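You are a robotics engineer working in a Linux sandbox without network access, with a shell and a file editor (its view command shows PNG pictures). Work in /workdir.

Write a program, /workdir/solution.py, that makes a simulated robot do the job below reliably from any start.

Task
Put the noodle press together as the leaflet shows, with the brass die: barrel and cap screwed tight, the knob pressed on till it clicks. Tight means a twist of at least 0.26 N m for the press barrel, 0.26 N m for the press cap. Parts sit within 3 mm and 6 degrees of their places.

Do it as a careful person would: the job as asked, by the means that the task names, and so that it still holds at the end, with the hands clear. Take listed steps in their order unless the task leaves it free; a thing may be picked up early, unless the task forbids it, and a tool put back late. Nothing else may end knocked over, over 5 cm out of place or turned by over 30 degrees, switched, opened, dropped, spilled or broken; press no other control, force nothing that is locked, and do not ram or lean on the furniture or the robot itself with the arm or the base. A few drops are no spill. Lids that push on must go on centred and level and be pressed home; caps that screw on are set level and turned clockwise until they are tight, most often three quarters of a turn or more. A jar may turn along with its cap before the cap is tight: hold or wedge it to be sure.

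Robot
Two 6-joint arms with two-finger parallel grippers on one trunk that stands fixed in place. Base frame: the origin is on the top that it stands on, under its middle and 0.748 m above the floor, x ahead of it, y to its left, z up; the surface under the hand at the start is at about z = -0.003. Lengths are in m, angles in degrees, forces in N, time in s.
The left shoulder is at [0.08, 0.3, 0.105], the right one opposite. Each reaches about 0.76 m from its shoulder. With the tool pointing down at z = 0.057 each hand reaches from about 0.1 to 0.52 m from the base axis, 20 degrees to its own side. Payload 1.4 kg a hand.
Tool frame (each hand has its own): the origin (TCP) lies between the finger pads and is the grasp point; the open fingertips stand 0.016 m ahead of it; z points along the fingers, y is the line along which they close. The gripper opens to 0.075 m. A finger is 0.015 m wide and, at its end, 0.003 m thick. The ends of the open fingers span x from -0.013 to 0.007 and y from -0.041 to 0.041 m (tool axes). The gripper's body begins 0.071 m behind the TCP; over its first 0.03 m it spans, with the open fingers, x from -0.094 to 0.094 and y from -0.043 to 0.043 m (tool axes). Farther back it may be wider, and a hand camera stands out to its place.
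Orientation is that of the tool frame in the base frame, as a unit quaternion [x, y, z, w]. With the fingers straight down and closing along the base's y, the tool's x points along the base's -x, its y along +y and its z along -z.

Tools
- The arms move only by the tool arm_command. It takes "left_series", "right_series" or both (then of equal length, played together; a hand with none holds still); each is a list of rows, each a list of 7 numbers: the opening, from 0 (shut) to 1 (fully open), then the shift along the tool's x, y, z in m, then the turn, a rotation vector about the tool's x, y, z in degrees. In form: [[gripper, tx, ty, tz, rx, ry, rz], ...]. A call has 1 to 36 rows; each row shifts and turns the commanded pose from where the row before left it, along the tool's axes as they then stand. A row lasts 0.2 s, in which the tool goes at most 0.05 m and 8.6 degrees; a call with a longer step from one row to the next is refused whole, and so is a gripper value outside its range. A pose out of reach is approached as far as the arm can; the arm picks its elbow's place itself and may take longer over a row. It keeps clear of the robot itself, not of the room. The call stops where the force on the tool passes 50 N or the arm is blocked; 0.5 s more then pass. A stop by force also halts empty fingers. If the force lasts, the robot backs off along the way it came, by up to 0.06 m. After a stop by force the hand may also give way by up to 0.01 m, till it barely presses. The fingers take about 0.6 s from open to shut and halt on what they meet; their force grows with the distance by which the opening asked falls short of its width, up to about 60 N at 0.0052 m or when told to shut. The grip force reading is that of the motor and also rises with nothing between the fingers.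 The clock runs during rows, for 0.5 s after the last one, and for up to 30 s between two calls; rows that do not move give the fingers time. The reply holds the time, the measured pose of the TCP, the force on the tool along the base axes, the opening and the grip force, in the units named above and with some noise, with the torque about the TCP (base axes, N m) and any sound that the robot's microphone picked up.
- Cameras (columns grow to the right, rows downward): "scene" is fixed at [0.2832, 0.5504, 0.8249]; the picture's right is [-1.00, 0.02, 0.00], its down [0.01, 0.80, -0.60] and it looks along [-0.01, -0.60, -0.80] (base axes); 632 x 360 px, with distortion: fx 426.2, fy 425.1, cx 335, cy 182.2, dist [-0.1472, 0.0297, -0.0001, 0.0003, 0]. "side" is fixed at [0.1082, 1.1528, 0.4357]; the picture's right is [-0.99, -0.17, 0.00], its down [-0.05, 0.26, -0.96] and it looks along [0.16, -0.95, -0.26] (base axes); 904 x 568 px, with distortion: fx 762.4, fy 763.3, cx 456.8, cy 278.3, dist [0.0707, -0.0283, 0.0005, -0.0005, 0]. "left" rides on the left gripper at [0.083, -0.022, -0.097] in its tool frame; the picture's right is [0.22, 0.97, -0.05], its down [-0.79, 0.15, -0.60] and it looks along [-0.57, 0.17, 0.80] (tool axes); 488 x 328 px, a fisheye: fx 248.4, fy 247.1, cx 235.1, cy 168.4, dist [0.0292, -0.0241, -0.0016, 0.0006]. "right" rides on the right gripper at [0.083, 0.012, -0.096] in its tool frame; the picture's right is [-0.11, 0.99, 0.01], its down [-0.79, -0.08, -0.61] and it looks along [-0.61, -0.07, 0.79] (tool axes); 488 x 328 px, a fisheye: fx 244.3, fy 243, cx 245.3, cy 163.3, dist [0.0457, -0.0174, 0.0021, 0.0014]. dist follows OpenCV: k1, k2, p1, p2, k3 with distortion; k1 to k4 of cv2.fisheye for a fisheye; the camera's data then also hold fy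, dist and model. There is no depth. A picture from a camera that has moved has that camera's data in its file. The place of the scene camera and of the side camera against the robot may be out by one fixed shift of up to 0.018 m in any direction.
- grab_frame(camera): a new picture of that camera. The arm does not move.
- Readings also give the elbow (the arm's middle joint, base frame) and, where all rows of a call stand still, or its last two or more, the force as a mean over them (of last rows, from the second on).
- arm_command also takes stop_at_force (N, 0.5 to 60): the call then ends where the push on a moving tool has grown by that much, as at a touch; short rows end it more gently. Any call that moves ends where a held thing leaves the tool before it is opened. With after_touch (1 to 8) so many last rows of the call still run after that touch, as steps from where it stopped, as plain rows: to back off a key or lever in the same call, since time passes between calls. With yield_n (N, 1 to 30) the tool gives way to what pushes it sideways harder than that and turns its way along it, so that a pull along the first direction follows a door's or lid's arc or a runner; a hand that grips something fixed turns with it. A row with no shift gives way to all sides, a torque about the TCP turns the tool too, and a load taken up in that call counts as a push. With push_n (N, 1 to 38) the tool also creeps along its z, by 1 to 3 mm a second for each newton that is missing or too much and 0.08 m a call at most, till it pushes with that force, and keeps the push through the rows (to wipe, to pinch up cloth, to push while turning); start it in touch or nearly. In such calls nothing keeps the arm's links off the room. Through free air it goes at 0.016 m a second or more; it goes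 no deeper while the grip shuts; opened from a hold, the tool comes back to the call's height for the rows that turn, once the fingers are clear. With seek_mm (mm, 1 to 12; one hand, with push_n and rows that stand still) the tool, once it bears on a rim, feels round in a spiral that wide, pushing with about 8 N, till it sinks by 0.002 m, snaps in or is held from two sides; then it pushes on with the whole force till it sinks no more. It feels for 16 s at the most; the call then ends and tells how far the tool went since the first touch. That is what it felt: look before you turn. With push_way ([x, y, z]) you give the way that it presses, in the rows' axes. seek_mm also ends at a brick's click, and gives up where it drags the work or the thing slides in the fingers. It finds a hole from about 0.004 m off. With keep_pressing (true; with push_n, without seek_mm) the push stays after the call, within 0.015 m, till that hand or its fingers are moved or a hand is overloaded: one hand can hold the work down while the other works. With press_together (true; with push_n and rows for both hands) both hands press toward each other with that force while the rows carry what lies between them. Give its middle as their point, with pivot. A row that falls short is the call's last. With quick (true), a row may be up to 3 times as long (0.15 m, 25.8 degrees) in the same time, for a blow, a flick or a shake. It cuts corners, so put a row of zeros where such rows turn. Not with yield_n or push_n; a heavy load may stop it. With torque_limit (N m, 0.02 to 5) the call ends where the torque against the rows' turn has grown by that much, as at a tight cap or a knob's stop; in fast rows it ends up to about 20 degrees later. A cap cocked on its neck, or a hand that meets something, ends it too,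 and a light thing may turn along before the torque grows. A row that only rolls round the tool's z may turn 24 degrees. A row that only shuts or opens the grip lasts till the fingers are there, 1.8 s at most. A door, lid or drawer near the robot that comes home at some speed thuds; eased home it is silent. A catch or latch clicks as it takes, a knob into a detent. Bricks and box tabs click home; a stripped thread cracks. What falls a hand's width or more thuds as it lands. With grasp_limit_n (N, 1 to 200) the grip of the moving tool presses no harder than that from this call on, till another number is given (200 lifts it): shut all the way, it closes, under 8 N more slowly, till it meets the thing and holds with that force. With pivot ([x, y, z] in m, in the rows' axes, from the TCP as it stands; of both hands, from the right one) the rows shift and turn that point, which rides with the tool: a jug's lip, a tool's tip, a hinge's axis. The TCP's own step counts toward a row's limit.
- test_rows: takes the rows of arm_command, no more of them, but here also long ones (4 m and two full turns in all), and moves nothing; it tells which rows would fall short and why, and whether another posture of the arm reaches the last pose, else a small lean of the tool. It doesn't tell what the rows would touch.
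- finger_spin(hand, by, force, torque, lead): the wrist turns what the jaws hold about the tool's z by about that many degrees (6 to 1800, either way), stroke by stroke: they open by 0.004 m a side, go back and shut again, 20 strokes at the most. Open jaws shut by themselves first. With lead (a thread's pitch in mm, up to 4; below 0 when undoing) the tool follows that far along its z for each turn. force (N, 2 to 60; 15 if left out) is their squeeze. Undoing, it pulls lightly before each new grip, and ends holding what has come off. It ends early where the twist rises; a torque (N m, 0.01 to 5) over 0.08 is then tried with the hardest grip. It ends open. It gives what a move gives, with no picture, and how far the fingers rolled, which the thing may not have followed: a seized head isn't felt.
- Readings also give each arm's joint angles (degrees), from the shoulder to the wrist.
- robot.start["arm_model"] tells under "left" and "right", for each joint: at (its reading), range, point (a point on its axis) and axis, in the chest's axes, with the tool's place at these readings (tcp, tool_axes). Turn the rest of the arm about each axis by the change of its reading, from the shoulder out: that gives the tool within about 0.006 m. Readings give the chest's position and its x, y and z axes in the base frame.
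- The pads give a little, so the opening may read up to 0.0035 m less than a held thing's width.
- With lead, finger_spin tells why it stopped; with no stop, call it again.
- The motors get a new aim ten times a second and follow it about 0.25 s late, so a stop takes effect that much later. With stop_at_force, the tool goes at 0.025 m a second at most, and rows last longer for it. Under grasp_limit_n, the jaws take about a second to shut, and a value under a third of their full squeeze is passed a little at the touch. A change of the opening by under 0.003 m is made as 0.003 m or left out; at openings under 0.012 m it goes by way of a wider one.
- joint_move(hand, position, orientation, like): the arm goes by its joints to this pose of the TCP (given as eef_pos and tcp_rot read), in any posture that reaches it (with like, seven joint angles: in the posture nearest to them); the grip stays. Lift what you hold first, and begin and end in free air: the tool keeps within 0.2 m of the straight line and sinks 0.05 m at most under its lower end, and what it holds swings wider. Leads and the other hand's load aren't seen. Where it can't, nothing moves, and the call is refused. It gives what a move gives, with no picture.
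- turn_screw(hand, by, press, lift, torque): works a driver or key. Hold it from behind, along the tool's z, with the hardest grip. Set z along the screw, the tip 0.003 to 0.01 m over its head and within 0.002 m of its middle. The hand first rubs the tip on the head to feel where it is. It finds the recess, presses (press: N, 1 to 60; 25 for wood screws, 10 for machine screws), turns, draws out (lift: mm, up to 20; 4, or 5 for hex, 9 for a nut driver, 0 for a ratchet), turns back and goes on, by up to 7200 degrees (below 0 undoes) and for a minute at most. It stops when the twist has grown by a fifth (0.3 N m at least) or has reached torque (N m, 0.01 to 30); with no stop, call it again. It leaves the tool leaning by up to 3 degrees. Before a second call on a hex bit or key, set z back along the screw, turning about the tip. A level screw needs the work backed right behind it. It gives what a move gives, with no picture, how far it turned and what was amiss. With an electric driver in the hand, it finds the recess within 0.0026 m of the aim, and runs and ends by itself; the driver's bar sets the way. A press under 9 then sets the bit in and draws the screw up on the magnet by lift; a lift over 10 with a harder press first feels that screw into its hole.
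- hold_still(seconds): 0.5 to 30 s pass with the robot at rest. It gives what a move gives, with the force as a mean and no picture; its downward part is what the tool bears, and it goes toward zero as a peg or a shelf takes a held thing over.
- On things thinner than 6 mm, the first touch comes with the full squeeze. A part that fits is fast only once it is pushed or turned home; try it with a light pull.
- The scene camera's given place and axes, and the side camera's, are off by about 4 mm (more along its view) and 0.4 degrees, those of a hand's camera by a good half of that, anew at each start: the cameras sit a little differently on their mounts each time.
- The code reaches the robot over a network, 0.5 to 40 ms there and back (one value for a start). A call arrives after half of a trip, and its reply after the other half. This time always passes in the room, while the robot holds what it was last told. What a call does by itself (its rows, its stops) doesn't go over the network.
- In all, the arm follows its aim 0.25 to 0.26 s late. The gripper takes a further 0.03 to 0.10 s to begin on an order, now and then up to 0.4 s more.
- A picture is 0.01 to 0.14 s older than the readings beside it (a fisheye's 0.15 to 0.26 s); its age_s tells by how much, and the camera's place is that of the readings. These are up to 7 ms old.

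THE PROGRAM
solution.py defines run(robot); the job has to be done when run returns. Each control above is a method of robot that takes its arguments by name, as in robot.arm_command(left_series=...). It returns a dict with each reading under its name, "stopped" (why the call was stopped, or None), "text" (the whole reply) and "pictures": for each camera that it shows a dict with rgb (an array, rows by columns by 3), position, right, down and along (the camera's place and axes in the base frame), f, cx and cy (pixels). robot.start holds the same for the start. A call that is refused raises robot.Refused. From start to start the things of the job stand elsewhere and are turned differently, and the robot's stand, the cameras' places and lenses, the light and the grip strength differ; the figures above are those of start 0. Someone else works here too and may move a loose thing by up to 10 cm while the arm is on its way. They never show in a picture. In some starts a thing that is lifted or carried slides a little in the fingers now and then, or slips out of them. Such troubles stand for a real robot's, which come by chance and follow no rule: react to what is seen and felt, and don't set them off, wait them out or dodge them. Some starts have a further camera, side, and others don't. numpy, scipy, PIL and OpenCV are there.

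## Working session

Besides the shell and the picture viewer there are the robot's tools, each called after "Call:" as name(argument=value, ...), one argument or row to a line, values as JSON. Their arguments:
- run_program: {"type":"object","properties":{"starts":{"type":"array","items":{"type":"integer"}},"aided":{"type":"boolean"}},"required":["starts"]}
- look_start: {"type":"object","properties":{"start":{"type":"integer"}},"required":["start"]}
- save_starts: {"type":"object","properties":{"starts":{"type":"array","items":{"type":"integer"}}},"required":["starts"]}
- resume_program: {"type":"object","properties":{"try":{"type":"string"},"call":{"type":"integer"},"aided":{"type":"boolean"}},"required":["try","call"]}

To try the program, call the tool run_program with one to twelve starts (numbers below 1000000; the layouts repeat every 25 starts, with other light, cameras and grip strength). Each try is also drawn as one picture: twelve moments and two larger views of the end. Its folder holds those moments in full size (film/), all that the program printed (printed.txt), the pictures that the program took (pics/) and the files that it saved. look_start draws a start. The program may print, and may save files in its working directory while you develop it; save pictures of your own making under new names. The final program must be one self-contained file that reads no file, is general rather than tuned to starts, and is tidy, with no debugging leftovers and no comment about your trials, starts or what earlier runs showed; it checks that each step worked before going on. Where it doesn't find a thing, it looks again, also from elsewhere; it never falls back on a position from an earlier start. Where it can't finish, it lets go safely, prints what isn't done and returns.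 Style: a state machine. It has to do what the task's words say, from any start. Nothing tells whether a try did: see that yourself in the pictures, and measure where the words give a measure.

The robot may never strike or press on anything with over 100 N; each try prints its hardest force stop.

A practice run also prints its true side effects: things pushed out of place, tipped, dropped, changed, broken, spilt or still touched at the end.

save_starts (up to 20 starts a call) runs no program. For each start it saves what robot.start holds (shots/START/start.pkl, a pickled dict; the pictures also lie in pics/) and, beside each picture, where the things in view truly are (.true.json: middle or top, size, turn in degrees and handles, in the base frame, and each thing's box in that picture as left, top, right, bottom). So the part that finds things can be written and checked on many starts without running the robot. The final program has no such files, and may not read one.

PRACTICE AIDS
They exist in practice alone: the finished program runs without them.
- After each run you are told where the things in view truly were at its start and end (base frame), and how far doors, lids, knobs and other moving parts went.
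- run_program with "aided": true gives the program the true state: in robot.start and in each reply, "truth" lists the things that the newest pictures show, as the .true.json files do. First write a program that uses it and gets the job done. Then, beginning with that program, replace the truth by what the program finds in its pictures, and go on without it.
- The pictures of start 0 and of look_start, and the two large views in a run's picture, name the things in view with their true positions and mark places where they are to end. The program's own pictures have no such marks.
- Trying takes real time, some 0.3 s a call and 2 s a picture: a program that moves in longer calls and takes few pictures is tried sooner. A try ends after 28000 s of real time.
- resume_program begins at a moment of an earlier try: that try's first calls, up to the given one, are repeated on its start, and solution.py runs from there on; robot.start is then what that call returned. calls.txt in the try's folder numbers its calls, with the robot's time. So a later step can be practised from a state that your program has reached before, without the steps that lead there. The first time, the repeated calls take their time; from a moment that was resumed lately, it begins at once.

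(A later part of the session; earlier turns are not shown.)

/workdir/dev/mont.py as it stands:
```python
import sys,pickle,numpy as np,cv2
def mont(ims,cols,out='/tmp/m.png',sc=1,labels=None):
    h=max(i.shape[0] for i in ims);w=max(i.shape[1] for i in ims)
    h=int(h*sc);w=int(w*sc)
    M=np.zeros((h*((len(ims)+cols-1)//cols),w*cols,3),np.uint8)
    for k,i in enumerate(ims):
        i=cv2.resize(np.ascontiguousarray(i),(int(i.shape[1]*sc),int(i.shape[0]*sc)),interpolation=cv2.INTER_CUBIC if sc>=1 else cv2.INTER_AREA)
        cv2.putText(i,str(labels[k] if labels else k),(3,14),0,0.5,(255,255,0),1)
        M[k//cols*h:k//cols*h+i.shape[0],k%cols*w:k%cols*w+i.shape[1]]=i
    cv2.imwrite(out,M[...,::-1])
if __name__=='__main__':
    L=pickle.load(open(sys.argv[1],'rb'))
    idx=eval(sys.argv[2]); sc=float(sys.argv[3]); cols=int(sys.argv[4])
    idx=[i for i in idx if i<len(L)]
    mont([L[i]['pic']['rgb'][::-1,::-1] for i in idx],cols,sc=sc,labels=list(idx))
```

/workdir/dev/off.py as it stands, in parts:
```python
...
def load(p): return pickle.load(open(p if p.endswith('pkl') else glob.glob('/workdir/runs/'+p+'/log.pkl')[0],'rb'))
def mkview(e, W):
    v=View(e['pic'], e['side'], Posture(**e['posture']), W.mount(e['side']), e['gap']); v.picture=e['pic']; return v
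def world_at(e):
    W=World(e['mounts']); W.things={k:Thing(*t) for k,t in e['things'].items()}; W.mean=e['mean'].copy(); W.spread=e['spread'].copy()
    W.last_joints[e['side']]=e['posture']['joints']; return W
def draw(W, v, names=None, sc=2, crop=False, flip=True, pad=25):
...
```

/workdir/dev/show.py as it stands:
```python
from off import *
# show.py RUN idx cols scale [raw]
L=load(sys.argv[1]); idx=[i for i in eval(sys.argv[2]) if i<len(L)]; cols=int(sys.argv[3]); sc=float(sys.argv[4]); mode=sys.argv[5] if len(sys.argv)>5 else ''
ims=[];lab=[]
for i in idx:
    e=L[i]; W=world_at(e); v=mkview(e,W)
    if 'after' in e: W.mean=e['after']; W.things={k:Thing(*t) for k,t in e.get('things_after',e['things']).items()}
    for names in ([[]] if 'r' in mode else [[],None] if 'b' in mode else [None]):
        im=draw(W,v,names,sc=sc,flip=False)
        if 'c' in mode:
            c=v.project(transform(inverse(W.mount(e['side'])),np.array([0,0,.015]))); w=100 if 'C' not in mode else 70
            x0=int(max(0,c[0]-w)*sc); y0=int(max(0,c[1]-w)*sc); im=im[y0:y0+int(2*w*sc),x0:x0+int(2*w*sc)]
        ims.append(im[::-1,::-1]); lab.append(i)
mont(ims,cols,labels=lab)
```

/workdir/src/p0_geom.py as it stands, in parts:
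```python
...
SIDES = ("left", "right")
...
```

```bash
cd /workdir && f=runs/020_start16/trace.txt; grep -n "^==\|^!!" $f | cut -c1-150 | head -70; n=$(grep -n "== PLAN \['knob" $f | head -1 | cut -d: -f1); sed -n "$n,+62p" $f | cut -c1-190
```

```text
1:== SURVEY ['die'] left call 0 t 0.0 
8:== PLAN ['die'] right call 31 t 38.5 
11:== TAKE ['die'] left call 34 t 66.7 left hold 2 swing 15 lean 12 cost 0.5 r 0.25
18:== CARRY ['die'] left call 56 t 86.8 
25:== INSERT ['die'] left call 62 t 101.5 
40:== RELEASE ['die'] left call 79 t 117.0 
41:== CHECK ['die'] left call 84 t 124.4 
44:!! CHECK: the die is not home and is put on anew
46:== PLAN ['die'] left call 85 t 124.4 
48:== TAKE ['die'] left call 87 t 127.9 left hold 2 swing 0 lean 12 cost 3.1 r 0.41
55:== CARRY ['die'] left call 109 t 148.2 
62:== INSERT ['die'] left call 115 t 159.0 
79:== RELEASE ['die'] left call 134 t 175.9 
80:== CHECK ['die'] left call 139 t 183.5 
84:== PLAN ['barrel'] left call 140 t 183.5 
86:== TAKE ['barrel'] left call 142 t 187.8 left hold 35 swing 0 lean 20 cost 0.0 r 0.37
93:== CARRY ['barrel'] left call 164 t 208.6 
100:== INSERT ['barrel'] left call 170 t 222.2 
118:== RELEASE ['barrel'] left call 190 t 240.1 
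119:== CHECK ['barrel'] left call 195 t 247.3 
123:== SCREW ['barrel'] left call 196 t 247.3 
160:== CHECK ['barrel'] left call 447 t 553.0 
164:== PLAN ['piston'] left call 448 t 553.0 
166:== TAKE ['piston'] right call 451 t 561.5 right hold 84 swing 0 lean 54 cost 3.0 r 0.35
173:== CARRY ['piston'] right call 473 t 583.6 
180:== INSERT ['piston'] right call 479 t 595.2 
228:== RELEASE ['piston'] right call 528 t 632.4 
229:== CHECK ['piston'] right call 533 t 640.3 
233:== PLAN ['cap'] right call 534 t 640.3 
235:== TAKE ['cap'] left call 537 t 653.6 left hold 2 swing -15 lean 34 cost 2.7 r 0.48
242:== CARRY ['cap'] left call 559 t 673.9 
249:== INSERT ['cap'] left call 565 t 686.9 
293:== RELEASE ['cap'] left call 610 t 721.7 
294:== CHECK ['cap'] left call 614 t 727.6 
298:== SCREW ['cap'] left call 615 t 727.6 
335:== CHECK ['cap'] left call 853 t 1015.8 
339:== PLAN ['knob'] left call 854 t 1015.8 
341:!! PLAN: no hand gets at the knob
342:== PLAN ['knob'] right call 857 t 1024.2 
344:== TAKE ['knob'] right call 859 t 1027.4 left hold 13 swing -30 lean 47 cost 16.5 r 0.61
351:== CARRY ['knob'] left call 883 t 1062.5 
358:== INSERT ['knob'] left call 890 t 1080.9 
381:== PRESS ['knob'] left call 915 t 1102.2 
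393:!! PRESS: stopped in row 4 (left hand): the arm was blocked; the commanded pose is now the measured one
394:== SET_DOWN ['knob'] left call 923 t 1112.5 
397:!! SET_DOWN: the knob does not show in the fingers
398:== SET_DOWN ['knob'] left call 926 t 1126.9 
401:!! SET_DOWN: the knob does not show in the fingers
402:== SET_DOWN ['knob'] left call 928 t 1133.6 
405:!! SET_DOWN: the knob does not show in the fingers
406:== SET_DOWN ['knob'] left call 930 t 1141.8 
409:!! SET_DOWN: the knob does not show in the fingers
410:== SET_DOWN ['knob'] left call 932 t 1149.9 
413:!! SET_DOWN: the knob does not show in the fingers
414:== SET_DOWN ['knob'] left call 935 t 1159.3 
417:!! SET_DOWN: the knob does not show in the fingers
418:== SET_DOWN ['knob'] left call 938 t 1168.8 
421:!! SET_DOWN: the knob does not show in the fingers
422:== SET_DOWN ['knob'] left call 940 t 1176.8 
425:!! SET_DOWN: the knob does not show in the fingers
426:== SET_DOWN ['knob'] left call 942 t 1184.8 
429:!! SET_DOWN: the knob does not show in the fingers
430:== SET_DOWN ['knob'] left call 944 t 1192.9 
433:!! SET_DOWN: the knob does not show in the fingers
434:== SET_DOWN ['knob'] left call 946 t 1200.9 
437:!! SET_DOWN: the knob does not show in the fingers
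438:== SET_DOWN ['knob'] left call 948 t 1209.2 
441:!! SET_DOWN: the knob does not show in the fingers
442:!! Not done: knob.
== PLAN ['knob'] left call 854 t 1015.8 
   pic90 knob 1.00/0.9/42 1.00/0.9/43 [ 0.6 -0.8 -0.2  0.   0.  -0. ] at [ 202.9 -295.4    6.5] ([0.201, -0.296], [0.004, 0.042], -37.0, 0) 
!! PLAN: no hand gets at the knob
== PLAN ['knob'] right call 857 t 1024.2 
   pic91 knob 1.00/0.9/42 1.00/0.9/43 [ 0.8  1.  -0.1 -0.   0.   0. ] at [ 203.7 -294.4    6.3] ([0.201, -0.296], [0.004, 0.042], -37.0, 0) 
== TAKE ['knob'] right call 859 t 1027.4 left hold 13 swing -30 lean 47 cost 16.5 r 0.61
   pic92 knob 0.92/1.0/74 0.92/1.0/77 [-1.1 -1.1  0.6  0.  -0.   0. ] at [ 202.6 -295.5    6.9] ([0.201, -0.296], [0.004, 0.042], -37.0, 0) 
   pic93 knob 0.90/1.0/90 0.90/1.0/90 [-0.  -0.1  0.  -0.   0.   0. ] at [ 202.6 -295.6    6.9] ([0.201, -0.296], [0.004, 0.042], -37.0, 0) 
   pic94 knob 0.89/1.0/118 0.88/1.0/119 [ 0.1  0.4 -0.3 -0.  -0.  -0. ] at [ 202.7 -295.2    6.7] ([0.201, -0.296], [0.004, 0.042], -37.0, 0) 
   lower False [-190.6 -338.8    3.5   -0.     0. ] miss [-0.2  0.2  0.6 -0.8  0.1 -0. ] [ 1.2 -2.6  1.6]
   gap 44.6 size 1.026
   pic95 knob 0.82/0.8/88 0.81/0.8/87 [-0.1 -0.   0.2 -0.1  0.1 -0. ] at [ 203.5 -298.5   33.2] ([0.202, -0.299], [0.03, 0.069], -37.0, 0) 
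== CARRY ['knob'] left call 883 t 1062.5 
   pic96 knob 0.80/0.8/83 0.80/0.8/81 [-0.   0.1  0.  -0.  -0.1  0. ] at [337.5  92.9 254.4] ([0.34, 0.089], [0.251, 0.291], 34.0, 2) 
   pic96 stand 0.81/0.2/102 0.81/0.2/102 [ 0.9 -0.1  0.1  0.  -0.  -0. ] at [399.1  52.4   3.2] ([0.4, 0.049], [0.0, 0.099], -106.0, 0) 
   pic97 knob 0.87/0.8/94 0.89/0.8/96 [-0.   0.1  0.   0.2 -0.  -0. ] at [401.4  53.8 257.1] ([0.404, 0.05], [0.254, 0.294], 0.0, 1) 
   pic97 stand 0.78/0.1/88 0.76/0.1/87 [-0.7  0.6  0.   0.  -0.   0. ] at [398.4  52.9   3.2] ([0.4, 0.049], [0.0, 0.099], -106.0, 0) 
   pic98 knob 0.83/0.8/89 0.85/0.8/91 [-0.   0.   0.   0.1 -0.  -0. ] at [399.2  50.7 254.7] ([0.401, 0.046], [0.252, 0.291], 69.0, 0) 
   pic98 stand 0.80/0.1/103 0.79/0.1/104 [-0.7  0.3 -0.2 -0.  -0.  -0. ] at [397.7  53.3   2.9] ([0.4, 0.049], [0.0, 0.099], -106.0, 0) 
== INSERT ['knob'] left call 890 t 1080.9 
   pic99 knob 0.87/0.8/90 0.85/0.8/92 [ 0.1 -0.1 -0.  -0.1 -0.1  0. ] at [397.8  53.3 242.9] ([0.4, 0.049], [0.24, 0.28], 34.0, 0) 
   pic99 stand 0.80/0.1/101 0.80/0.1/102 [-0.   0.2 -0.   0.  -0.   0. ] at [397.7  53.4   3. ] ([0.4, 0.049], [0.0, 0.099], -106.0, 0) 
        . [  0.3   0.3 232.7  -0.1   0. ] [ 3.6 -2.9  4.3] [0.06 0.06 0.07] lag -0.5
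        . [  0.5  -0.  231.6  -0.1   0. ] [ 3.  -4.4  3. ] [0.08 0.11 0.07] lag -0.5
        . [  1.1   1.3 231.2  -0.2   0.1] [ 3.  -2.6  3.9] [0.04 0.07 0.07] lag 0.4
        . [  1.1   1.6 229.7  -0.1   0. ] [ 4.6 -2.8  3.4] [0.07 0.05 0.09] lag 0.1
        . [  0.3   0.2 229.2  -0.2   0. ] [ 3.4 -2.3  2. ] [0.01 0.06 0.05] lag 0.9
        . [  0.6  -0.7 229.2  -0.3   0. ] [ 1.9 -1.   2.6] [0.04 0.04 0.06] lag 2.1
        . [  0.8  -0.8 226.6  -0.3   0.1] [ 3.9 -1.8  3.9] [0.06 0.05 0.03] lag 0.6
        . [  0.2  -1.4 225.7  -0.3   0.2] [ 4.2 -2.   3.3] [0.05 0.05 0.  ] lag 1.0
        . [  0.8  -0.7 223.5  -0.2   0.1] [ 3.2 -1.6  4. ] [0.04 0.06 0.06] lag -0.1
        . [  0.8  -0.3 222.7  -0.2   0.1] [ 3.8 -3.9  3.4] [0.02 0.   0.08] lag 0.4
        . [  0.9  -0.  221.9  -0.3   0.1] [ 3.9 -2.9  2.9] [0.08 0.06 0.06] lag 0.8
        . [  1.1   0.1 220.   -0.3   0.2] [ 3.5 -3.   3.3] [0.05 0.06 0.04] lag 0.0
        . [  1.    0.1 219.2  -0.4   0.2] [ 4.  -2.8  4.3] [0.07 0.06 0.04] lag 0.5
        . [  0.6   0.4 217.6  -0.3   0.2] [ 4.1 -3.9  3.1] [0.05 0.04 0.08] lag 0.1
        . [  0.1  -0.5 216.6  -0.3   0.2] [ 5.  -3.7  3.8] [0.05 0.07 0.03] lag 0.4
        . [  0.1  -1.1 216.6  -0.4   0.2] [ 3.1 -2.6  2.7] [0.05 0.06 0.03] lag 1.6
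        . [  1.   -0.8 215.8  -0.4   0.3] [ 4.2 -2.8  4.2] [0.04 0.09 0.02] lag 1.9
        . [  1.   -1.3 215.6  -0.7   0.4] [ 2.9 -1.5  5.5] [0.07 0.09 0.01] lag 3.0
        . [  1.3  -0.9 215.5  -0.8   0.5] [ 2.8 -2.8  4.5] [0.13 0.06 0.02] lag 4.2
   lower True [  1.3  -0.9 215.5  -0.8   0.5] miss [-0.4  0.5 -6.7  0.5  0.8  0.3] [ 2.8 -2.8  4.5]
== PRESS ['knob'] left call 915 t 1102.2 
        . [  1.5  -1.  215.5  -0.8   0.6] [-2.7  2.1 -0.3] [0.03 0.08 0.06] lag 4.1
   gap 44.6 size 1.026
        . [ -1.1   0.3 213.4  -0.7   0.3] [ 3.7 -2.1  9.6] [0.06 0.09 0.06] lag -2.1
        . [ -3.4   1.9 211.8  -0.1  -0.1] [ 2.9 -2.9 11.6] [-0.04 -0.03  0.05] lag -3.7
        . [ -3.7   1.9 210.9   0.1  -0.2] [ 2.4 -2.  15.2] [-0.04  0.01  0.04] lag -4.6
        . [ -4.8   3.3 207.5   0.6  -0.6] [ 2.9 -1.8 18.5] [-0.03  0.    0.06] lag -8.1
        . [ -4.4   3.5 204.8   1.   -0.9] [ 1.6 -2.9 17.8] [-0.15 -0.17  0.03] lag -10.8
        . [ -5.    3.6 203.2   1.   -0.9] [ 7.  -6.3 22.4] [-0.05 -0.04  0.05] lag -12.4
        . [ -0.9  -0.7 211.4  -0.7   0.3] [-2.1  1.4 10.2] [0.2  0.49 0.03] lag -4.2
   STOP stopped in row 4 (left hand): the arm was blocked; the commanded pose is now the measured one at [0.39 0.05 0.25]
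   HEARD snap [-2.1  1.4 10.2]
!! PRESS: stopped in row 4 (left hand): the arm was blocked; the commanded pose is now the measured one
== SET_DOWN ['knob'] left call 923 t 1112.5 
   pic100 knob 0.27/0.8/21 0.46/0.8/41 [0. 0. 0. 0. 0. 0.] at [ 195.  -305.5   36.3] ([0.192, -0.302], [0.031, 0.094], -29.0, 92) FAILED
   pic100 knob 0.27/0.8/21 0.45/0.8/36 [0. 0. 0. 0. 0. 0.] at [ 195.  -305.5   36.3] ([0.192, -0.302], [0.031, 0.094], -29.0, 92) FAILED
!! SET_DOWN: the knob does not show in the fingers
== SET_DOWN ['knob'] left call 926 t 1126.9 
   pic101 knob 0.34/0.8/26 0.41/0.8/33 [0. 0. 0. 0. 0. 0.] at [ 192.5 -301.2   33.5] ([0.19, -0.298], [0.028, 0.091], -28.0, 92) FAILED
   pic101 knob 0.34/0.8/26 0.52/0.8/39 [0. 0. 0. 0. 0. 0.] at [ 192.5 -301.2   33.5] ([0.19, -0.298], [0.028, 0.091], -28.0, 92) FAILED
!! SET_DOWN: the knob does not show in the fingers
```

View /workdir/runs/020_start16/film.png

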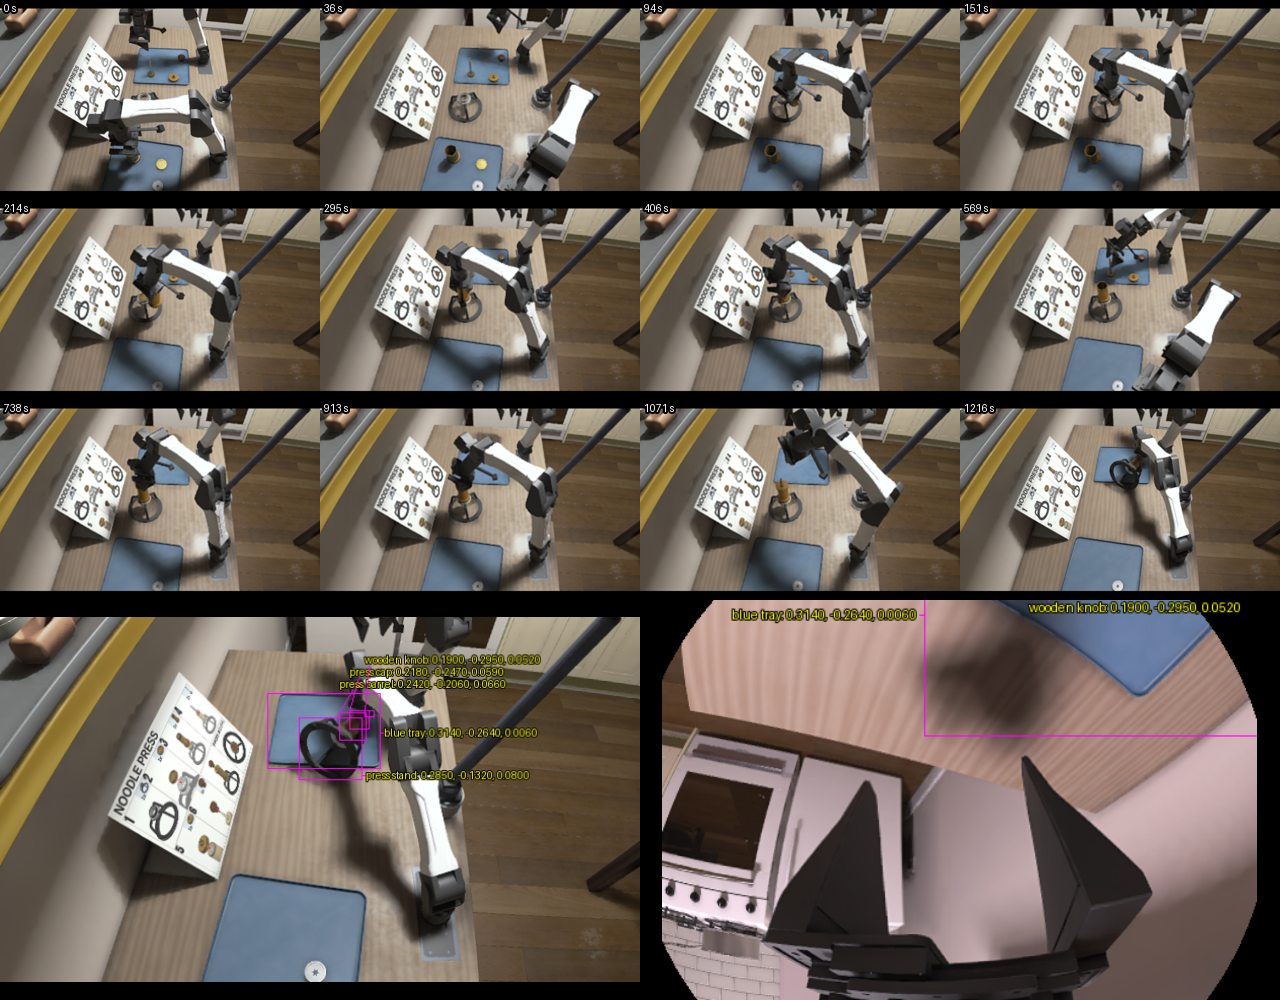

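```bash
cd /workdir && sed -n 25,45p runs/020_start16/trace.txt | cut -c1-170; f=runs/020_start19/trace.txt; n=$(grep -n "== PLAN \['piston" $f | head -1 | cut -d: -f1); sed -n "$n,+62p" $f | cut -c1-190
```

```text
== INSERT ['die'] left call 62 t 101.5 
   pic22 die 0.90/0.8/95 0.90/0.8/95 [ 0.  -0.  -0.   0.1  0.1  0. ] at [397.9  52.9 109.2] ([0.402, 0.049], [0.106, 0.114], 41.0, 0) 
   pic22 stand 0.79/0.6/101 0.79/0.6/102 [ 0.1 -0.1  0.  -0.   0.   0. ] at [397.5  53.3   3.9] ([0.401, 0.049], [0.0, 0.099], -106.0, 0) 
        . [  0.3   0.1 100.5  -0.   -0. ] [ 4.9 -4.7  2. ] [0.05 0.03 0.06] lag -0.4
        . [-0.2 -0.  99.1  0.  -0.1] [ 6.9 -4.3  1.2] [0.04 0.03 0.04] lag -0.7
        . [-0.7 -0.  97.6 -0.  -0. ] [ 5.3 -3.9  1.4] [ 0.05 -0.02  0.05] lag -0.9
        . [-0.2 -0.  96.7 -0.1  0. ] [ 5.1 -5.1  1.6] [0.05 0.01 0.03] lag -0.6
        . [ 0.  -0.4 95.9 -0.2  0.1] [ 5.7 -4.2  2. ] [0.06 0.02 0.05] lag -0.2
        . [-0.1 -0.1 95.  -0.1  0. ] [ 5.4 -3.4  1.4] [0.06 0.02 0.03] lag 0.1
        . [ 0.1  0.5 93.5 -0.   0. ] [ 5.8 -5.1  1.8] [0.05 0.03 0.06] lag -0.2
        . [ 0.   0.4 93.  -0.1  0.1] [ 5.5 -4.5  3. ] [0.05 0.05 0.08] lag 0.5
        . [ 0.1  0.3 92.9 -0.1  0. ] [-4.3  2.3 -2.9] [0.05 0.01 0.04] lag 1.7
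        . [ 0.1  0.1 92.6 -0.3  0.2] [ 5.4 -4.2  5.3] [0.01 0.08 0.02] lag 2.5
        . [-0.1  0.1 92.3 -0.2  0.2] [ 4.1 -3.2  7.2] [-0.04  0.12  0.05] lag 3.4
   lower True [-0.1  0.1 92.3 -0.2  0.2] miss [ 0.1 -0.2 -5.9  0.2  0.2  0.3] [ 4.1 -3.2  7.2]
== RELEASE ['die'] left call 79 t 117.0 
== CHECK ['die'] left call 84 t 124.4 
   pic23 stand 0.82/0.8/100 0.82/0.8/100 [-1.3 -0.9 -0.   0.   0.  -0.4] at [396.3  52.3   3.9] ([0.401, 0.049], [0.0, 0.099], -106.0, 0) 
   pic23 die 0.69/0.7/66 0.72/0.9/76 [-3.1  2.3  1.8 -4.3 -1.2  0. ] at [393.1  55.1  99.3] ([0.401, 0.049], [0.094, 0.102], 41.0, 0) 
!! CHECK: the die is not home and is put on anew
   check die [ 3.2  2.3  1.  -0.1  4.5 -0. ] ([0.401, 0.049], [0.094, 0.102], 41.0, 0) ([0.401, 0.049], [0.0, 0.099], -106.0, 0)
== PLAN ['piston'] left call 378 t 485.4 
   pic46 piston 0.88/1.0/101 0.88/1.0/101 [-0.1 -0.5 -0.7 -0.1  0.   0. ] at [322.5 -20.8   0.9] ([0.325, -0.014], [-0.003, 0.124], -177.0, 0) 
== TAKE ['piston'] left call 380 t 489.3 left hold 84 swing 0 lean 42 cost 1.0 r 0.41
   pic47 piston 0.92/0.9/123 0.91/0.9/123 [ 0.4 -0.4 -0.1 -0.  -0.   0. ] at [323.  -21.2   0.8] ([0.325, -0.014], [-0.003, 0.124], -177.0, 0) 
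   pic48 piston 0.89/0.9/121 0.90/0.9/123 [ 0.   0.4 -0.   0.  -0.   0. ] at [323.  -20.7   0.7] ([0.325, -0.014], [-0.003, 0.124], -177.0, 0) 
   pic49 piston 0.89/0.8/126 0.89/0.8/127 [-0.6  0.1  0.1 -0.1 -0.1  0. ] at [322.4 -20.6   0.8] ([0.325, -0.014], [-0.003, 0.124], -177.0, 0) 
   lower False [-141.4 -213.2    2.9   -0.1    0.2] miss [ 0.   0.6 -1.7 -0.1 -0.1 -0.1] [-0.3  0.2  2.4]
   gap 8.8 size 0.987
   pic50 piston 0.65/0.6/83 0.63/0.6/83 [-3.1  4.3  1.2  2.2  1.6  0. ] at [322.3 -20.2  26.2] ([0.325, -0.013], [-0.003, 0.125], 177.0, 1) 
== CARRY ['piston'] left call 402 t 511.6 
   pic51 piston 0.70/0.6/93 0.70/0.6/96 [-0.7 -0.1  0.1 -0.2  0.   0. ] at [390.  211.  192.8] ([0.387, 0.218], [0.161, 0.289], -147.0, 1) 
   pic51 stand 0.85/0.1/41 0.85/0.1/42 [ 0.   0.3 -0.1 -0.  -0.   0. ] at [462.3 190.4  -2.4] ([0.457, 0.201], [-0.007, 0.088], -133.0, 0) 
   pic52 piston 0.51/0.6/53 0.78/0.4/90 [-22.   21.5  12.9  13.7  13.3   0.8] at [441.6 216.4 204. ] ([0.446, 0.218], [0.158, 0.296], -179.0, 23) 
   pic52 stand 0.00/0.0/-inf [0. 0. 0. 0. 0. 0.] at [462.3 190.4  -2.4] ([0.457, 0.201], [-0.007, 0.088], -133.0, 0) 
   pic53 piston 0.23/0.4/19 0.73/0.5/70 [-4.5  8.8  0.3  3.   8.2 -2.4] at [452.1 198.7 187.4] ([0.438, 0.197], [0.148, 0.286], -112.0, 24) 
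   pic53 stand 0.00/0.0/-inf [0. 0. 0. 0. 0. 0.] at [462.3 190.4  -2.4] ([0.457, 0.201], [-0.007, 0.088], -133.0, 0) 
== INSERT ['piston'] left call 408 t 525.8 
   pic54 piston 0.47/0.5/40 0.54/0.5/56 [0. 0. 0. 0. 0. 0.] at [462.7 189.4 183.3] ([0.436, 0.201], [0.145, 0.283], -149.0, 21) FAILED
   pic54 piston 0.47/0.5/40 0.56/0.5/61 [0. 0. 0. 0. 0. 0.] at [462.7 189.4 183.3] ([0.436, 0.201], [0.145, 0.283], -149.0, 21) FAILED
!! INSERT: the piston does not show in the fingers
== SET_DOWN ['piston'] left call 414 t 533.1 
   pic55 piston 0.54/0.5/51 0.77/0.4/76 [-15.7  17.    6.2   5.9   4.6   2.8] at [311.1   0.8  43.4] ([0.312, 0.006], [0.0, 0.139], 176.0, 20) 
        . [-139.7 -211.2    0.8    4.3   -9.5] [ 2.6 -2.9 -0.2] [-0.02 -0.05 -0.05] lag -13.0
        . [-141.5 -210.1   -1.4    4.5   -9.8] [1.9 0.3 1. ] [ 0.02  0.01 -0.09] lag -14.1
        . [-142.3 -209.9   -3.6    4.7  -10. ] [1.2 1.1 2.6] [ 0.08  0.03 -0.07] lag -15.0
        . [-143.8 -210.    -6.6    5.   -10.4] [-1.   1.8  2.2] [ 0.15  0.08 -0.05] lag -17.0
        . [-142.3 -209.5   -7.6    5.   -10.3] [-2.8  2.6  0.4] [ 0.14  0.05 -0.03] lag -16.6
        . [-141.9 -210.5   -9.5    5.1  -10.4] [-2.1  3.2  1.5] [ 0.15  0.06 -0.01] lag -17.3
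        . [-142.5 -211.4  -10.2    5.1  -10.5] [-1.6  3.   0.6] [ 0.1   0.05 -0.1 ] lag -16.7
        . [-141.7 -212.   -11.6    5.1  -10.4] [-1.2  2.5  0.8] [ 0.15  0.03 -0.03] lag -16.7
        . [-142.1 -212.5  -13.3    5.2  -10.6] [-1.8  3.1  1.6] [ 0.13  0.06 -0.07] lag -17.2
        . [-142.2 -213.1  -16.1    5.3  -10.7] [-1.1  3.2  0.4] [ 0.12  0.04 -0.07] lag -18.8
        . [-141.5 -213.1  -17.2    5.3  -10.7] [-0.7  1.4  2.3] [ 0.11  0.06 -0.07] lag -18.6
        . [-141.4 -214.4  -18.6    5.2  -10.7] [-1.1  3.6  0.9] [ 0.12  0.08 -0.08] lag -18.6
        . [-141.5 -214.4  -18.8    5.2  -10.7] [0.7 0.3 2.7] [ 0.14  0.11 -0.06] lag -17.5
        . [-141.4 -214.4  -18.9    5.2  -10.6] [0.9 0.  3.2] [ 0.09  0.05 -0.08] lag -16.3
        . [-141.6 -213.3  -21.3    5.2  -10.7] [ 0.4 -0.5  2.6] [ 0.15  0.07 -0.04] lag -17.5
        . [-140.7 -213.6  -22.3    5.1  -10.6] [-0.1  0.3  2.9] [ 0.17  0.08 -0.01] lag -17.1
        . [-141.9 -213.4  -24.9    5.2  -10.7] [ 0.3 -0.2  3.3] [ 0.13  0.09 -0.04] lag -18.4
        . [-141.4 -213.3  -24.8    5.2  -10.7] [0.6 1.5 4.1] [ 0.21  0.14 -0.04] lag -17.1
        . [-142.1 -213.7  -26.3    5.4  -10.7] [-1.5  2.5 10.8] [ 1.07  1.08 -0.22] lag -17.3
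        . [-141.7 -213.5  -26.5    5.4  -10.6] [-1.5  2.7 11.8] [ 1.2   1.2  -0.26] lag -16.1
        . [-142.1 -214.2  -27.6    5.4  -10.5] [-1.9  5.6 15.8] [ 1.65  1.71 -0.4 ] lag -15.9
   lower False [-142.1 -214.2  -27.6    5.4  -10.5] miss [ 0.9  2.7 15.9 -1.5  0.2  0.2] [-1.9  5.6 15.8]
   STOP stopped in row 3 (left hand): the force on the tool passed its limit at 56 N (the readings are from after the stop); the commanded pose is now the measured one at [ 0.33 -0.04  0.05]
!! SET_DOWN: stopped in row 3 (left hand): the force on the tool passed its limit at 56 N (the readings are from after the stop); the commanded pose is now the measured one
   STOP stopped in row 3 (left hand): the force on the tool passed its limit at 65 N (the readings are from after the stop); the commanded pose is now the measured one at [ 0.33 -0.05  0.05]
!! CHOOSE: stopped in row 3 (left hand): the force on the tool passed its limit at 65 N (the readings are from after the stop); the commanded pose is now the measured one
   STOP stopped in row 3 (left hand): the force on the tool passed its limit at 54 N (the readings are from after the stop); the commanded pose is now the measured one at [ 0.33 -0.05  0.06]
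!! CHOOSE: stopped in row 3 (left hand): the force on the tool passed its limit at 54 N (the readings are from after the stop); the commanded pose is now the measured one
   STOP stopped in row 3 (left hand): the force on the tool passed its limit at 60 N (the readings are from after the stop); the commanded pose is now the measured one at [ 0.33 -0.06  0.06]
!! CHOOSE: stopped in row 3 (left hand): the force on the tool passed its limit at 60 N (the readings are from after the stop); the commanded pose is now the measured one
== PLAN ['piston'] left call 452 t 575.6 
   pic56 piston 0.18/1.0/20 0.38/1.0/36 [0. 0. 0. 0. 0. 0.] at [322.5 -20.8   0.9] ([0.317, -0.044], [-0.026, 0.045], -140.0, 98) FAILED
!! PLAN: the piston is not where it was
== SEARCH ['piston'] left call 454 t 579.1 
   find piston False 3 last pic 59 
   find piston False 14 last pic 73 
   STOP stopped in row 10 (right hand): the arm was blocked; the commanded pose is now the measured one at [ 0.28 -0.47  0.21]
!! SEARCH: stopped in row 10 (right hand): the arm was blocked; the commanded pose is now the measured one
== SEARCH ['piston'] right call 490 t 634.8 
   find piston False 3 last pic 76 
   find piston False 14 last pic 90 
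```

```bash
cd /workdir && grep "stroke\|check" runs/020_start23/trace.txt | cut -c1-230;  grep "stroke\|check" runs/020_start19/trace.txt | tail -4| cut -c1-230
```

```text
   check die [-0.  -0.  -0.9 -0.1 -0.1 -0. ] ([0.44, 0.25], [0.086, 0.094], 38.0, 0) ([0.44, 0.25], [-0.005, 0.091], 130.0, 0)
   check barrel [-0.2 -0.1 -2.   0.  -0.  -0. ] ([0.44, 0.25], [0.086, 0.178], 47.0, 0) ([0.44, 0.25], [-0.005, 0.091], 130.0, 0)
   stroke h 90.5 ([0.44, 0.25], [0.086, 0.178], 47.0, 0) 8 9 6 6 11 8 7 10 7 10 | F 8 10 8 6 8 5 3 2 3 3
   stroke h 89.9 ([0.441, 0.251], [0.086, 0.178], -69.0, 0) 5 10 5 5 7 10 9 9 9 11 | F 6 9 10 9 7 4 1 4 5 4
   stroke h 89.3 ([0.442, 0.251], [0.085, 0.177], 173.0, 0) 8 10 11 9 12 6 5 12 10 9 | F 8 8 9 7 9 8 9 4 3 3
   stroke h 88.5 ([0.443, 0.252], [0.084, 0.176], 54.0, 0) 7 13 11 7 10 6 12 7 10 8 | F 8 8 9 8 8 6 3 5 3 3
   stroke h 87.9 ([0.444, 0.252], [0.084, 0.176], -65.0, 0) 11 6 7 6 10 9 9 2 3 7 | F 10 8 7 9 10 3 3 4 4 4
   stroke h 87.2 ([0.448, 0.253], [0.083, 0.175], 176.0, 0) 6 10 9 11 10 2 9 10 4 10 | F 11 12 10 11 7 6 6 8 7 5
   stroke h 86.5 ([0.45, 0.253], [0.082, 0.174], 59.0, 0) 9 7 6 13 8 10 7 10 8 13 | F 11 11 12 10 6 4 4 4 4 5
   stroke h 86.1 ([0.452, 0.253], [0.082, 0.174], -60.0, 0) 10 11 8 10 12 5 4 10 18 18 23 25 | F 6 8 7 8 8 2 4 2 3 3 3 2
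   stroke h 85.5 ([0.453, 0.255], [0.081, 0.173], -178.0, 0) 25 29 33 36 36 36 35 35 37 45 | F 17 16 16 14 12 11 15 11 12 17
   stroke h 85.3 ([0.452, 0.255], [0.081, 0.173], 157.0, 0) 38 44 43 45 46 42 46 37 48 41 | F 15 17 16 17 17 16 17 13 15 15
   stroke h 85.5 ([0.451, 0.256], [0.081, 0.173], 132.0, 0) 39 46 51 51 47 45 41 41 52 51 47 41 | F 16 19 16 16 16 16 16 16 18 20 14 14
   stroke h 85.3 ([0.452, 0.256], [0.081, 0.173], 110.0, 0) 37 48 50 48 53 46 57 52 | F 21 20 21 20 20 21 20 20
   check barrel [-0.1 -0.1 -6.9  0.  -0.  -0. ] ([0.453, 0.257], [0.081, 0.173], 100.0, 0) ([0.453, 0.257], [-0.005, 0.091], 56.0, 0)
   check piston [ 0.2  0.  -0.6 -0.1 -0.  -0. ] ([0.467, 0.255], [0.094, 0.222], -50.0, 0) ([0.467, 0.255], [-0.005, 0.091], 56.0, 0)
   check cap [-0.2  0.1 -1.5  0.1 -0.3  0. ] ([0.466, 0.256], [0.168, 0.189], -145.0, 0) ([0.466, 0.256], [-0.005, 0.091], 56.0, 0)
   stroke h 174.2 ([0.466, 0.256], [0.168, 0.189], -145.0, 0) 14 12 10 11 10 13 11 13 13 | F 9 8 9 9 4 4 4 4 2
   stroke h 173.9 ([0.465, 0.256], [0.168, 0.188], 107.0, 0) 12 11 14 10 14 11 12 13 11 | F 10 10 11 11 9 5 7 6 5
   stroke h 173.3 ([0.465, 0.257], [0.167, 0.187], 0.0, 0) 14 11 12 11 9 11 13 11 11 | F 9 11 10 11 8 6 5 5 6
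   stroke h 172.6 ([0.467, 0.258], [0.167, 0.187], -108.0, 0) 11 11 11 11 10 12 11 17 17 | F 7 8 7 8 2 2 3 1 2
   stroke h 172.0 ([0.465, 0.264], [0.166, 0.186], 145.0, 0) 12 14 11 11 10 11 12 11 12 | F 8 10 8 9 9 7 6 6 7
   stroke h 171.4 ([0.464, 0.264], [0.166, 0.186], 38.0, 0) 12 14 12 12 13 9 13 15 11 | F 12 12 12 13 8 10 9 7 8
   stroke h 170.7 ([0.465, 0.265], [0.165, 0.185], -70.0, 0) 12 8 12 5 12 13 11 11 11 | F 11 10 8 8 3 4 5 5 5
   stroke h 170.1 ([0.466, 0.265], [0.165, 0.185], -178.0, 0) 6 12 9 9 11 12 14 14 16 | F 11 9 10 10 6 5 5 5 4
   stroke h 169.6 ([0.468, 0.267], [0.164, 0.184], 75.0, 0) 15 15 13 12 11 14 17 17 25 31 | F 9 9 10 10 5 6 6 3 5 4
   stroke h 169.1 ([0.47, 0.272], [0.163, 0.184], -32.0, 0) 28 32 40 44 46 51 49 49 51 48 52 55 | F 18 16 17 14 18 18 18 17 18 15 16 16
   check cap [-0.1 -0.  -6.7  0.  -0.2  0. ] ([0.47, 0.276], [0.163, 0.183], -55.0, 0) ([0.47, 0.276], [-0.005, 0.091], 28.0, 0)
   check knob [-0.4 -0.2 -1.2 -0.2 -0.1 -0. ] ([0.471, 0.276], [0.208, 0.246], 54.0, 0) ([0.47, 0.276], [-0.005, 0.091], 28.0, 0)
   stroke h 86.4 ([0.465, 0.201], [0.079, 0.171], -83.0, 0) 10 8 10 12 12 10 15 11 12 9 | F 7 9 6 7 6 4 5 5 3 4
   stroke h 86.4 ([0.459, 0.203], [0.079, 0.17], 161.0, 0) 9 9 10 15 26 20 | F 7 7 6 6 6 7
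   stroke h 85.5 ([0.457, 0.201], [0.079, 0.17], 102.0, 0) 31 29 34 34 34 68 60 | F 16 15 14 15 14 15 15
   check barrel [-0.1  0.3 -7.   0.3  0.1  0. ] ([0.457, 0.201], [0.078, 0.17], 88.0, 0) ([0.457, 0.201], [-0.007, 0.088], -133.0, 0)
```

View /workdir/runs/020_start19/film.png

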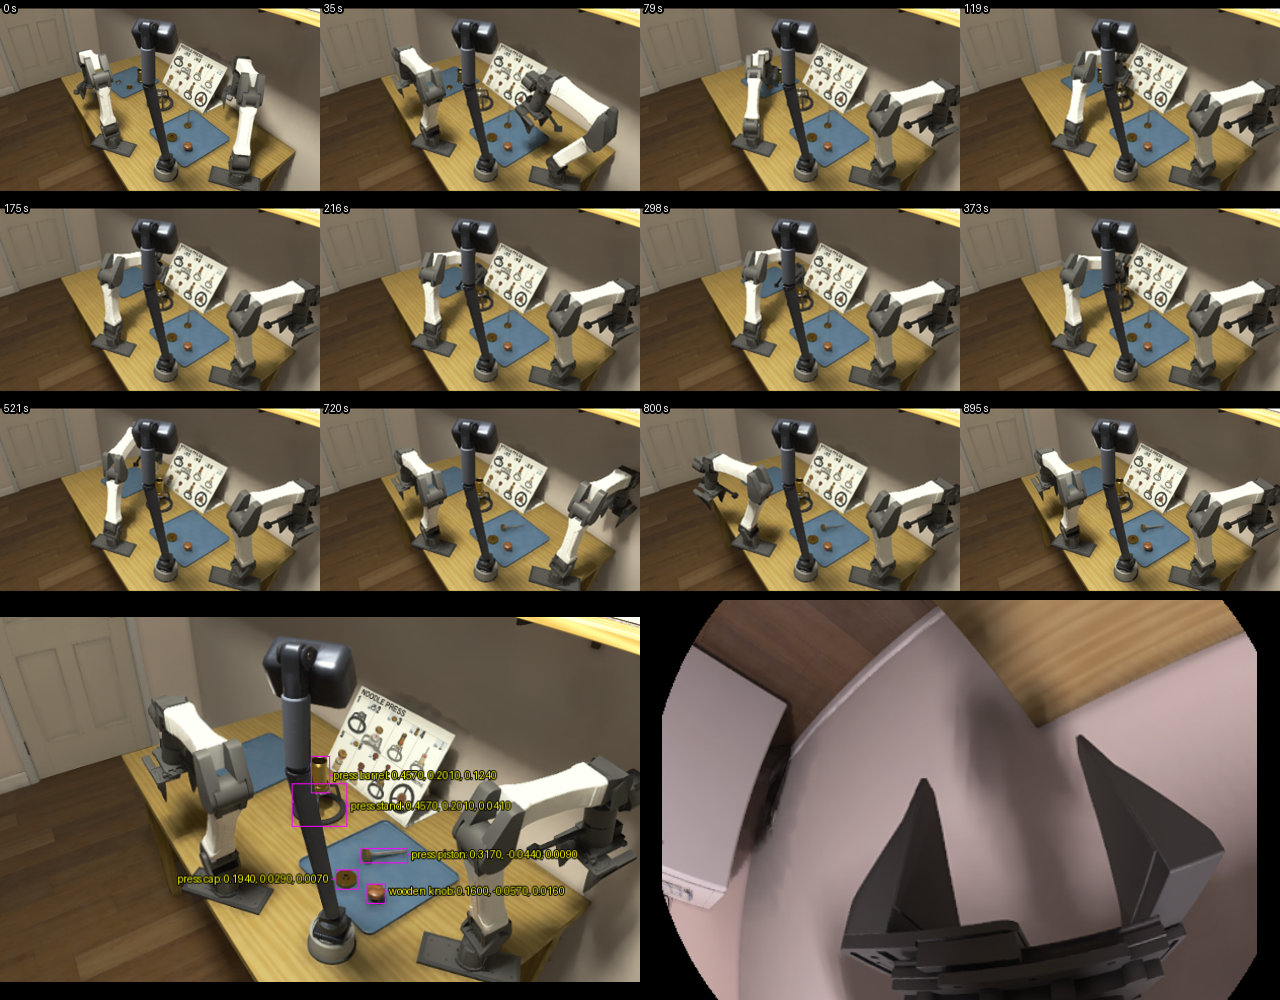

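```bash
cd /workdir/dev && python3 show.py 020_start19 "[50,51,52,53,54,55]" 3 1 && sed -n 402,416p ../runs/020_start19/calls.txt
```

```text
402 511.6 s grab_frame
403 517.8 s arm_command
404 517.9 s grab_frame
405 521.0 s arm_command
406 521.0 s grab_frame
407 525.8 s arm_command
408 525.8 s grab_frame
409 530.1 s arm_command
410 530.9 s arm_command
411 531.6 s arm_command
412 532.4 s arm_command
413 533.1 s arm_command
414 533.2 s grab_frame
415 541.3 s arm_command
416 542.4 s arm_command
```

View /tmp/m.png

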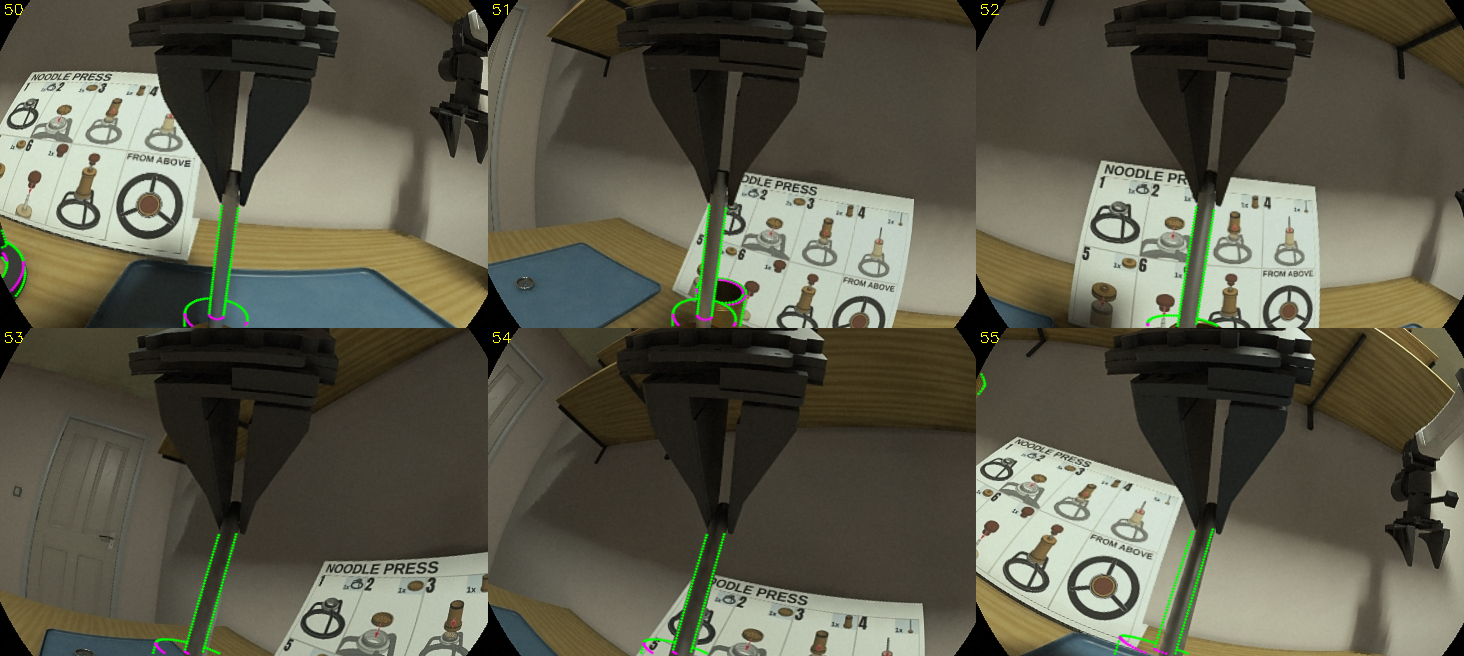

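```bash
cd /workdir && for d in runs/020_start*; do grep -B1 -m1 "== CARRY \['piston" $d/trace.txt | head -1 | cut -c1-180; done; grep -B1 "== CARRY" runs/020_start19/trace.txt | cut -c1-180; cd dev; python3 - <<'E'
from off import *
ims=[]
for r,i in [('020_start19',49),('020_start19',50),('020_start18',None)]:
    L=load(r)
    if i is None: i=next(k for k,e in enumerate(L) if e['things'].get('piston',['table'])[0] in SIDES)
    e=L[i]; W=world_at(e); v=mkview(e,W); W.mean=e['after']
    ims.append(draw(W,v,['piston'],sc=3)[400:,520:920])
mont(ims,3)
E
```

```text
   pic61 piston 0.88/0.6/123 0.89/0.6/124 [-1.2 -0.5  0.7  0.   0.2  0. ] at [ 380.4 -172.4   26.7] ([0.382, -0.177], [0.022, 0.155], -106.0, 1) 
   pic50 piston 0.93/0.6/122 0.93/0.6/125 [ 0.2 -0.4  1.5 -0.1 -0.4  0. ] at [ 374.7 -184.5   20.4] ([0.388, -0.171], [0.014, 0.147], 21.0, 1) 
   pic48 piston 0.94/0.6/130 0.94/0.6/130 [ 0.3 -0.5 -0.3 -0.3 -0.3 -0. ] at [437.2 -75.2  20.9] ([0.431, -0.076], [0.018, 0.149], -125.0, 1) 
   pic50 piston 0.65/0.6/83 0.63/0.6/83 [-3.1  4.3  1.2  2.2  1.6  0. ] at [322.3 -20.2  26.2] ([0.325, -0.013], [-0.003, 0.125], 177.0, 1) 
   pic50 piston 0.57/0.7/66 0.92/0.7/120 [ -4.    4.1 -19.2   1.2   1.1  -0.1] at [340.9 -46.1   7.2] ([0.349, -0.044], [0.001, 0.13], -163.0, 0) 
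   pic51 piston 0.95/0.7/135 0.96/0.7/135 [ 0.   1.  -0.4  0.4 -0.2 -0. ] at [ 412.1 -107.8   23.1] ([0.413, -0.109], [0.019, 0.151], -37.0, 1) 
   pic55 piston 0.88/0.6/125 0.87/0.6/125 [-0.3 -0.2 -0.1  0.1 -0.2  0. ] at [ 394.6 -135.2   20. ] ([0.409, -0.127], [0.014, 0.147], 117.0, 1) 
   pic57 piston 0.94/0.5/112 0.95/0.5/118 [ 0.4 -0.6  0.5 -0.3 -0.3 -0.1] at [398.9  -1.5  21.4] ([0.396, 0.001], [0.015, 0.143], -84.0, 1) 
   pic50 piston 0.86/0.7/113 0.86/0.7/115 [-1.1 -0.2  0.1  0.3 -0.3  0. ] at [ 354.5 -186.1   25.9] ([0.358, -0.182], [0.022, 0.147], -137.0, 0) 
   pic50 piston 0.94/0.6/137 0.94/0.6/137 [-0.7  0.7  0.3  0.4  0.4 -0. ] at [329.9 -42.3  18.9] ([0.331, -0.036], [0.015, 0.146], -83.0, 1) 
   pic18 die 0.96/0.8/103 0.97/0.7/104 [ 1.2  0.6  2.   0.3 -0.3 -0.1] at [574.8 448.8  30.4] ([0.562, 0.459], [0.021, 0.029], 37.0, 0) 
== CARRY ['die'] left call 57 t 92.5 
--
   pic28 barrel 0.95/0.6/110 0.95/0.6/111 [ 1.1  0.2  0.9 -0.  -0.  -0. ] at [679.6 403.1  24.8] ([0.666, 0.419], [0.016, 0.109], 170.0, 1) 
== CARRY ['barrel'] left call 108 t 155.2 
--
   pic50 piston 0.65/0.6/83 0.63/0.6/83 [-3.1  4.3  1.2  2.2  1.6  0. ] at [322.3 -20.2  26.2] ([0.325, -0.013], [-0.003, 0.125], 177.0, 1) 
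== CARRY ['piston'] left call 402 t 511.6 
```

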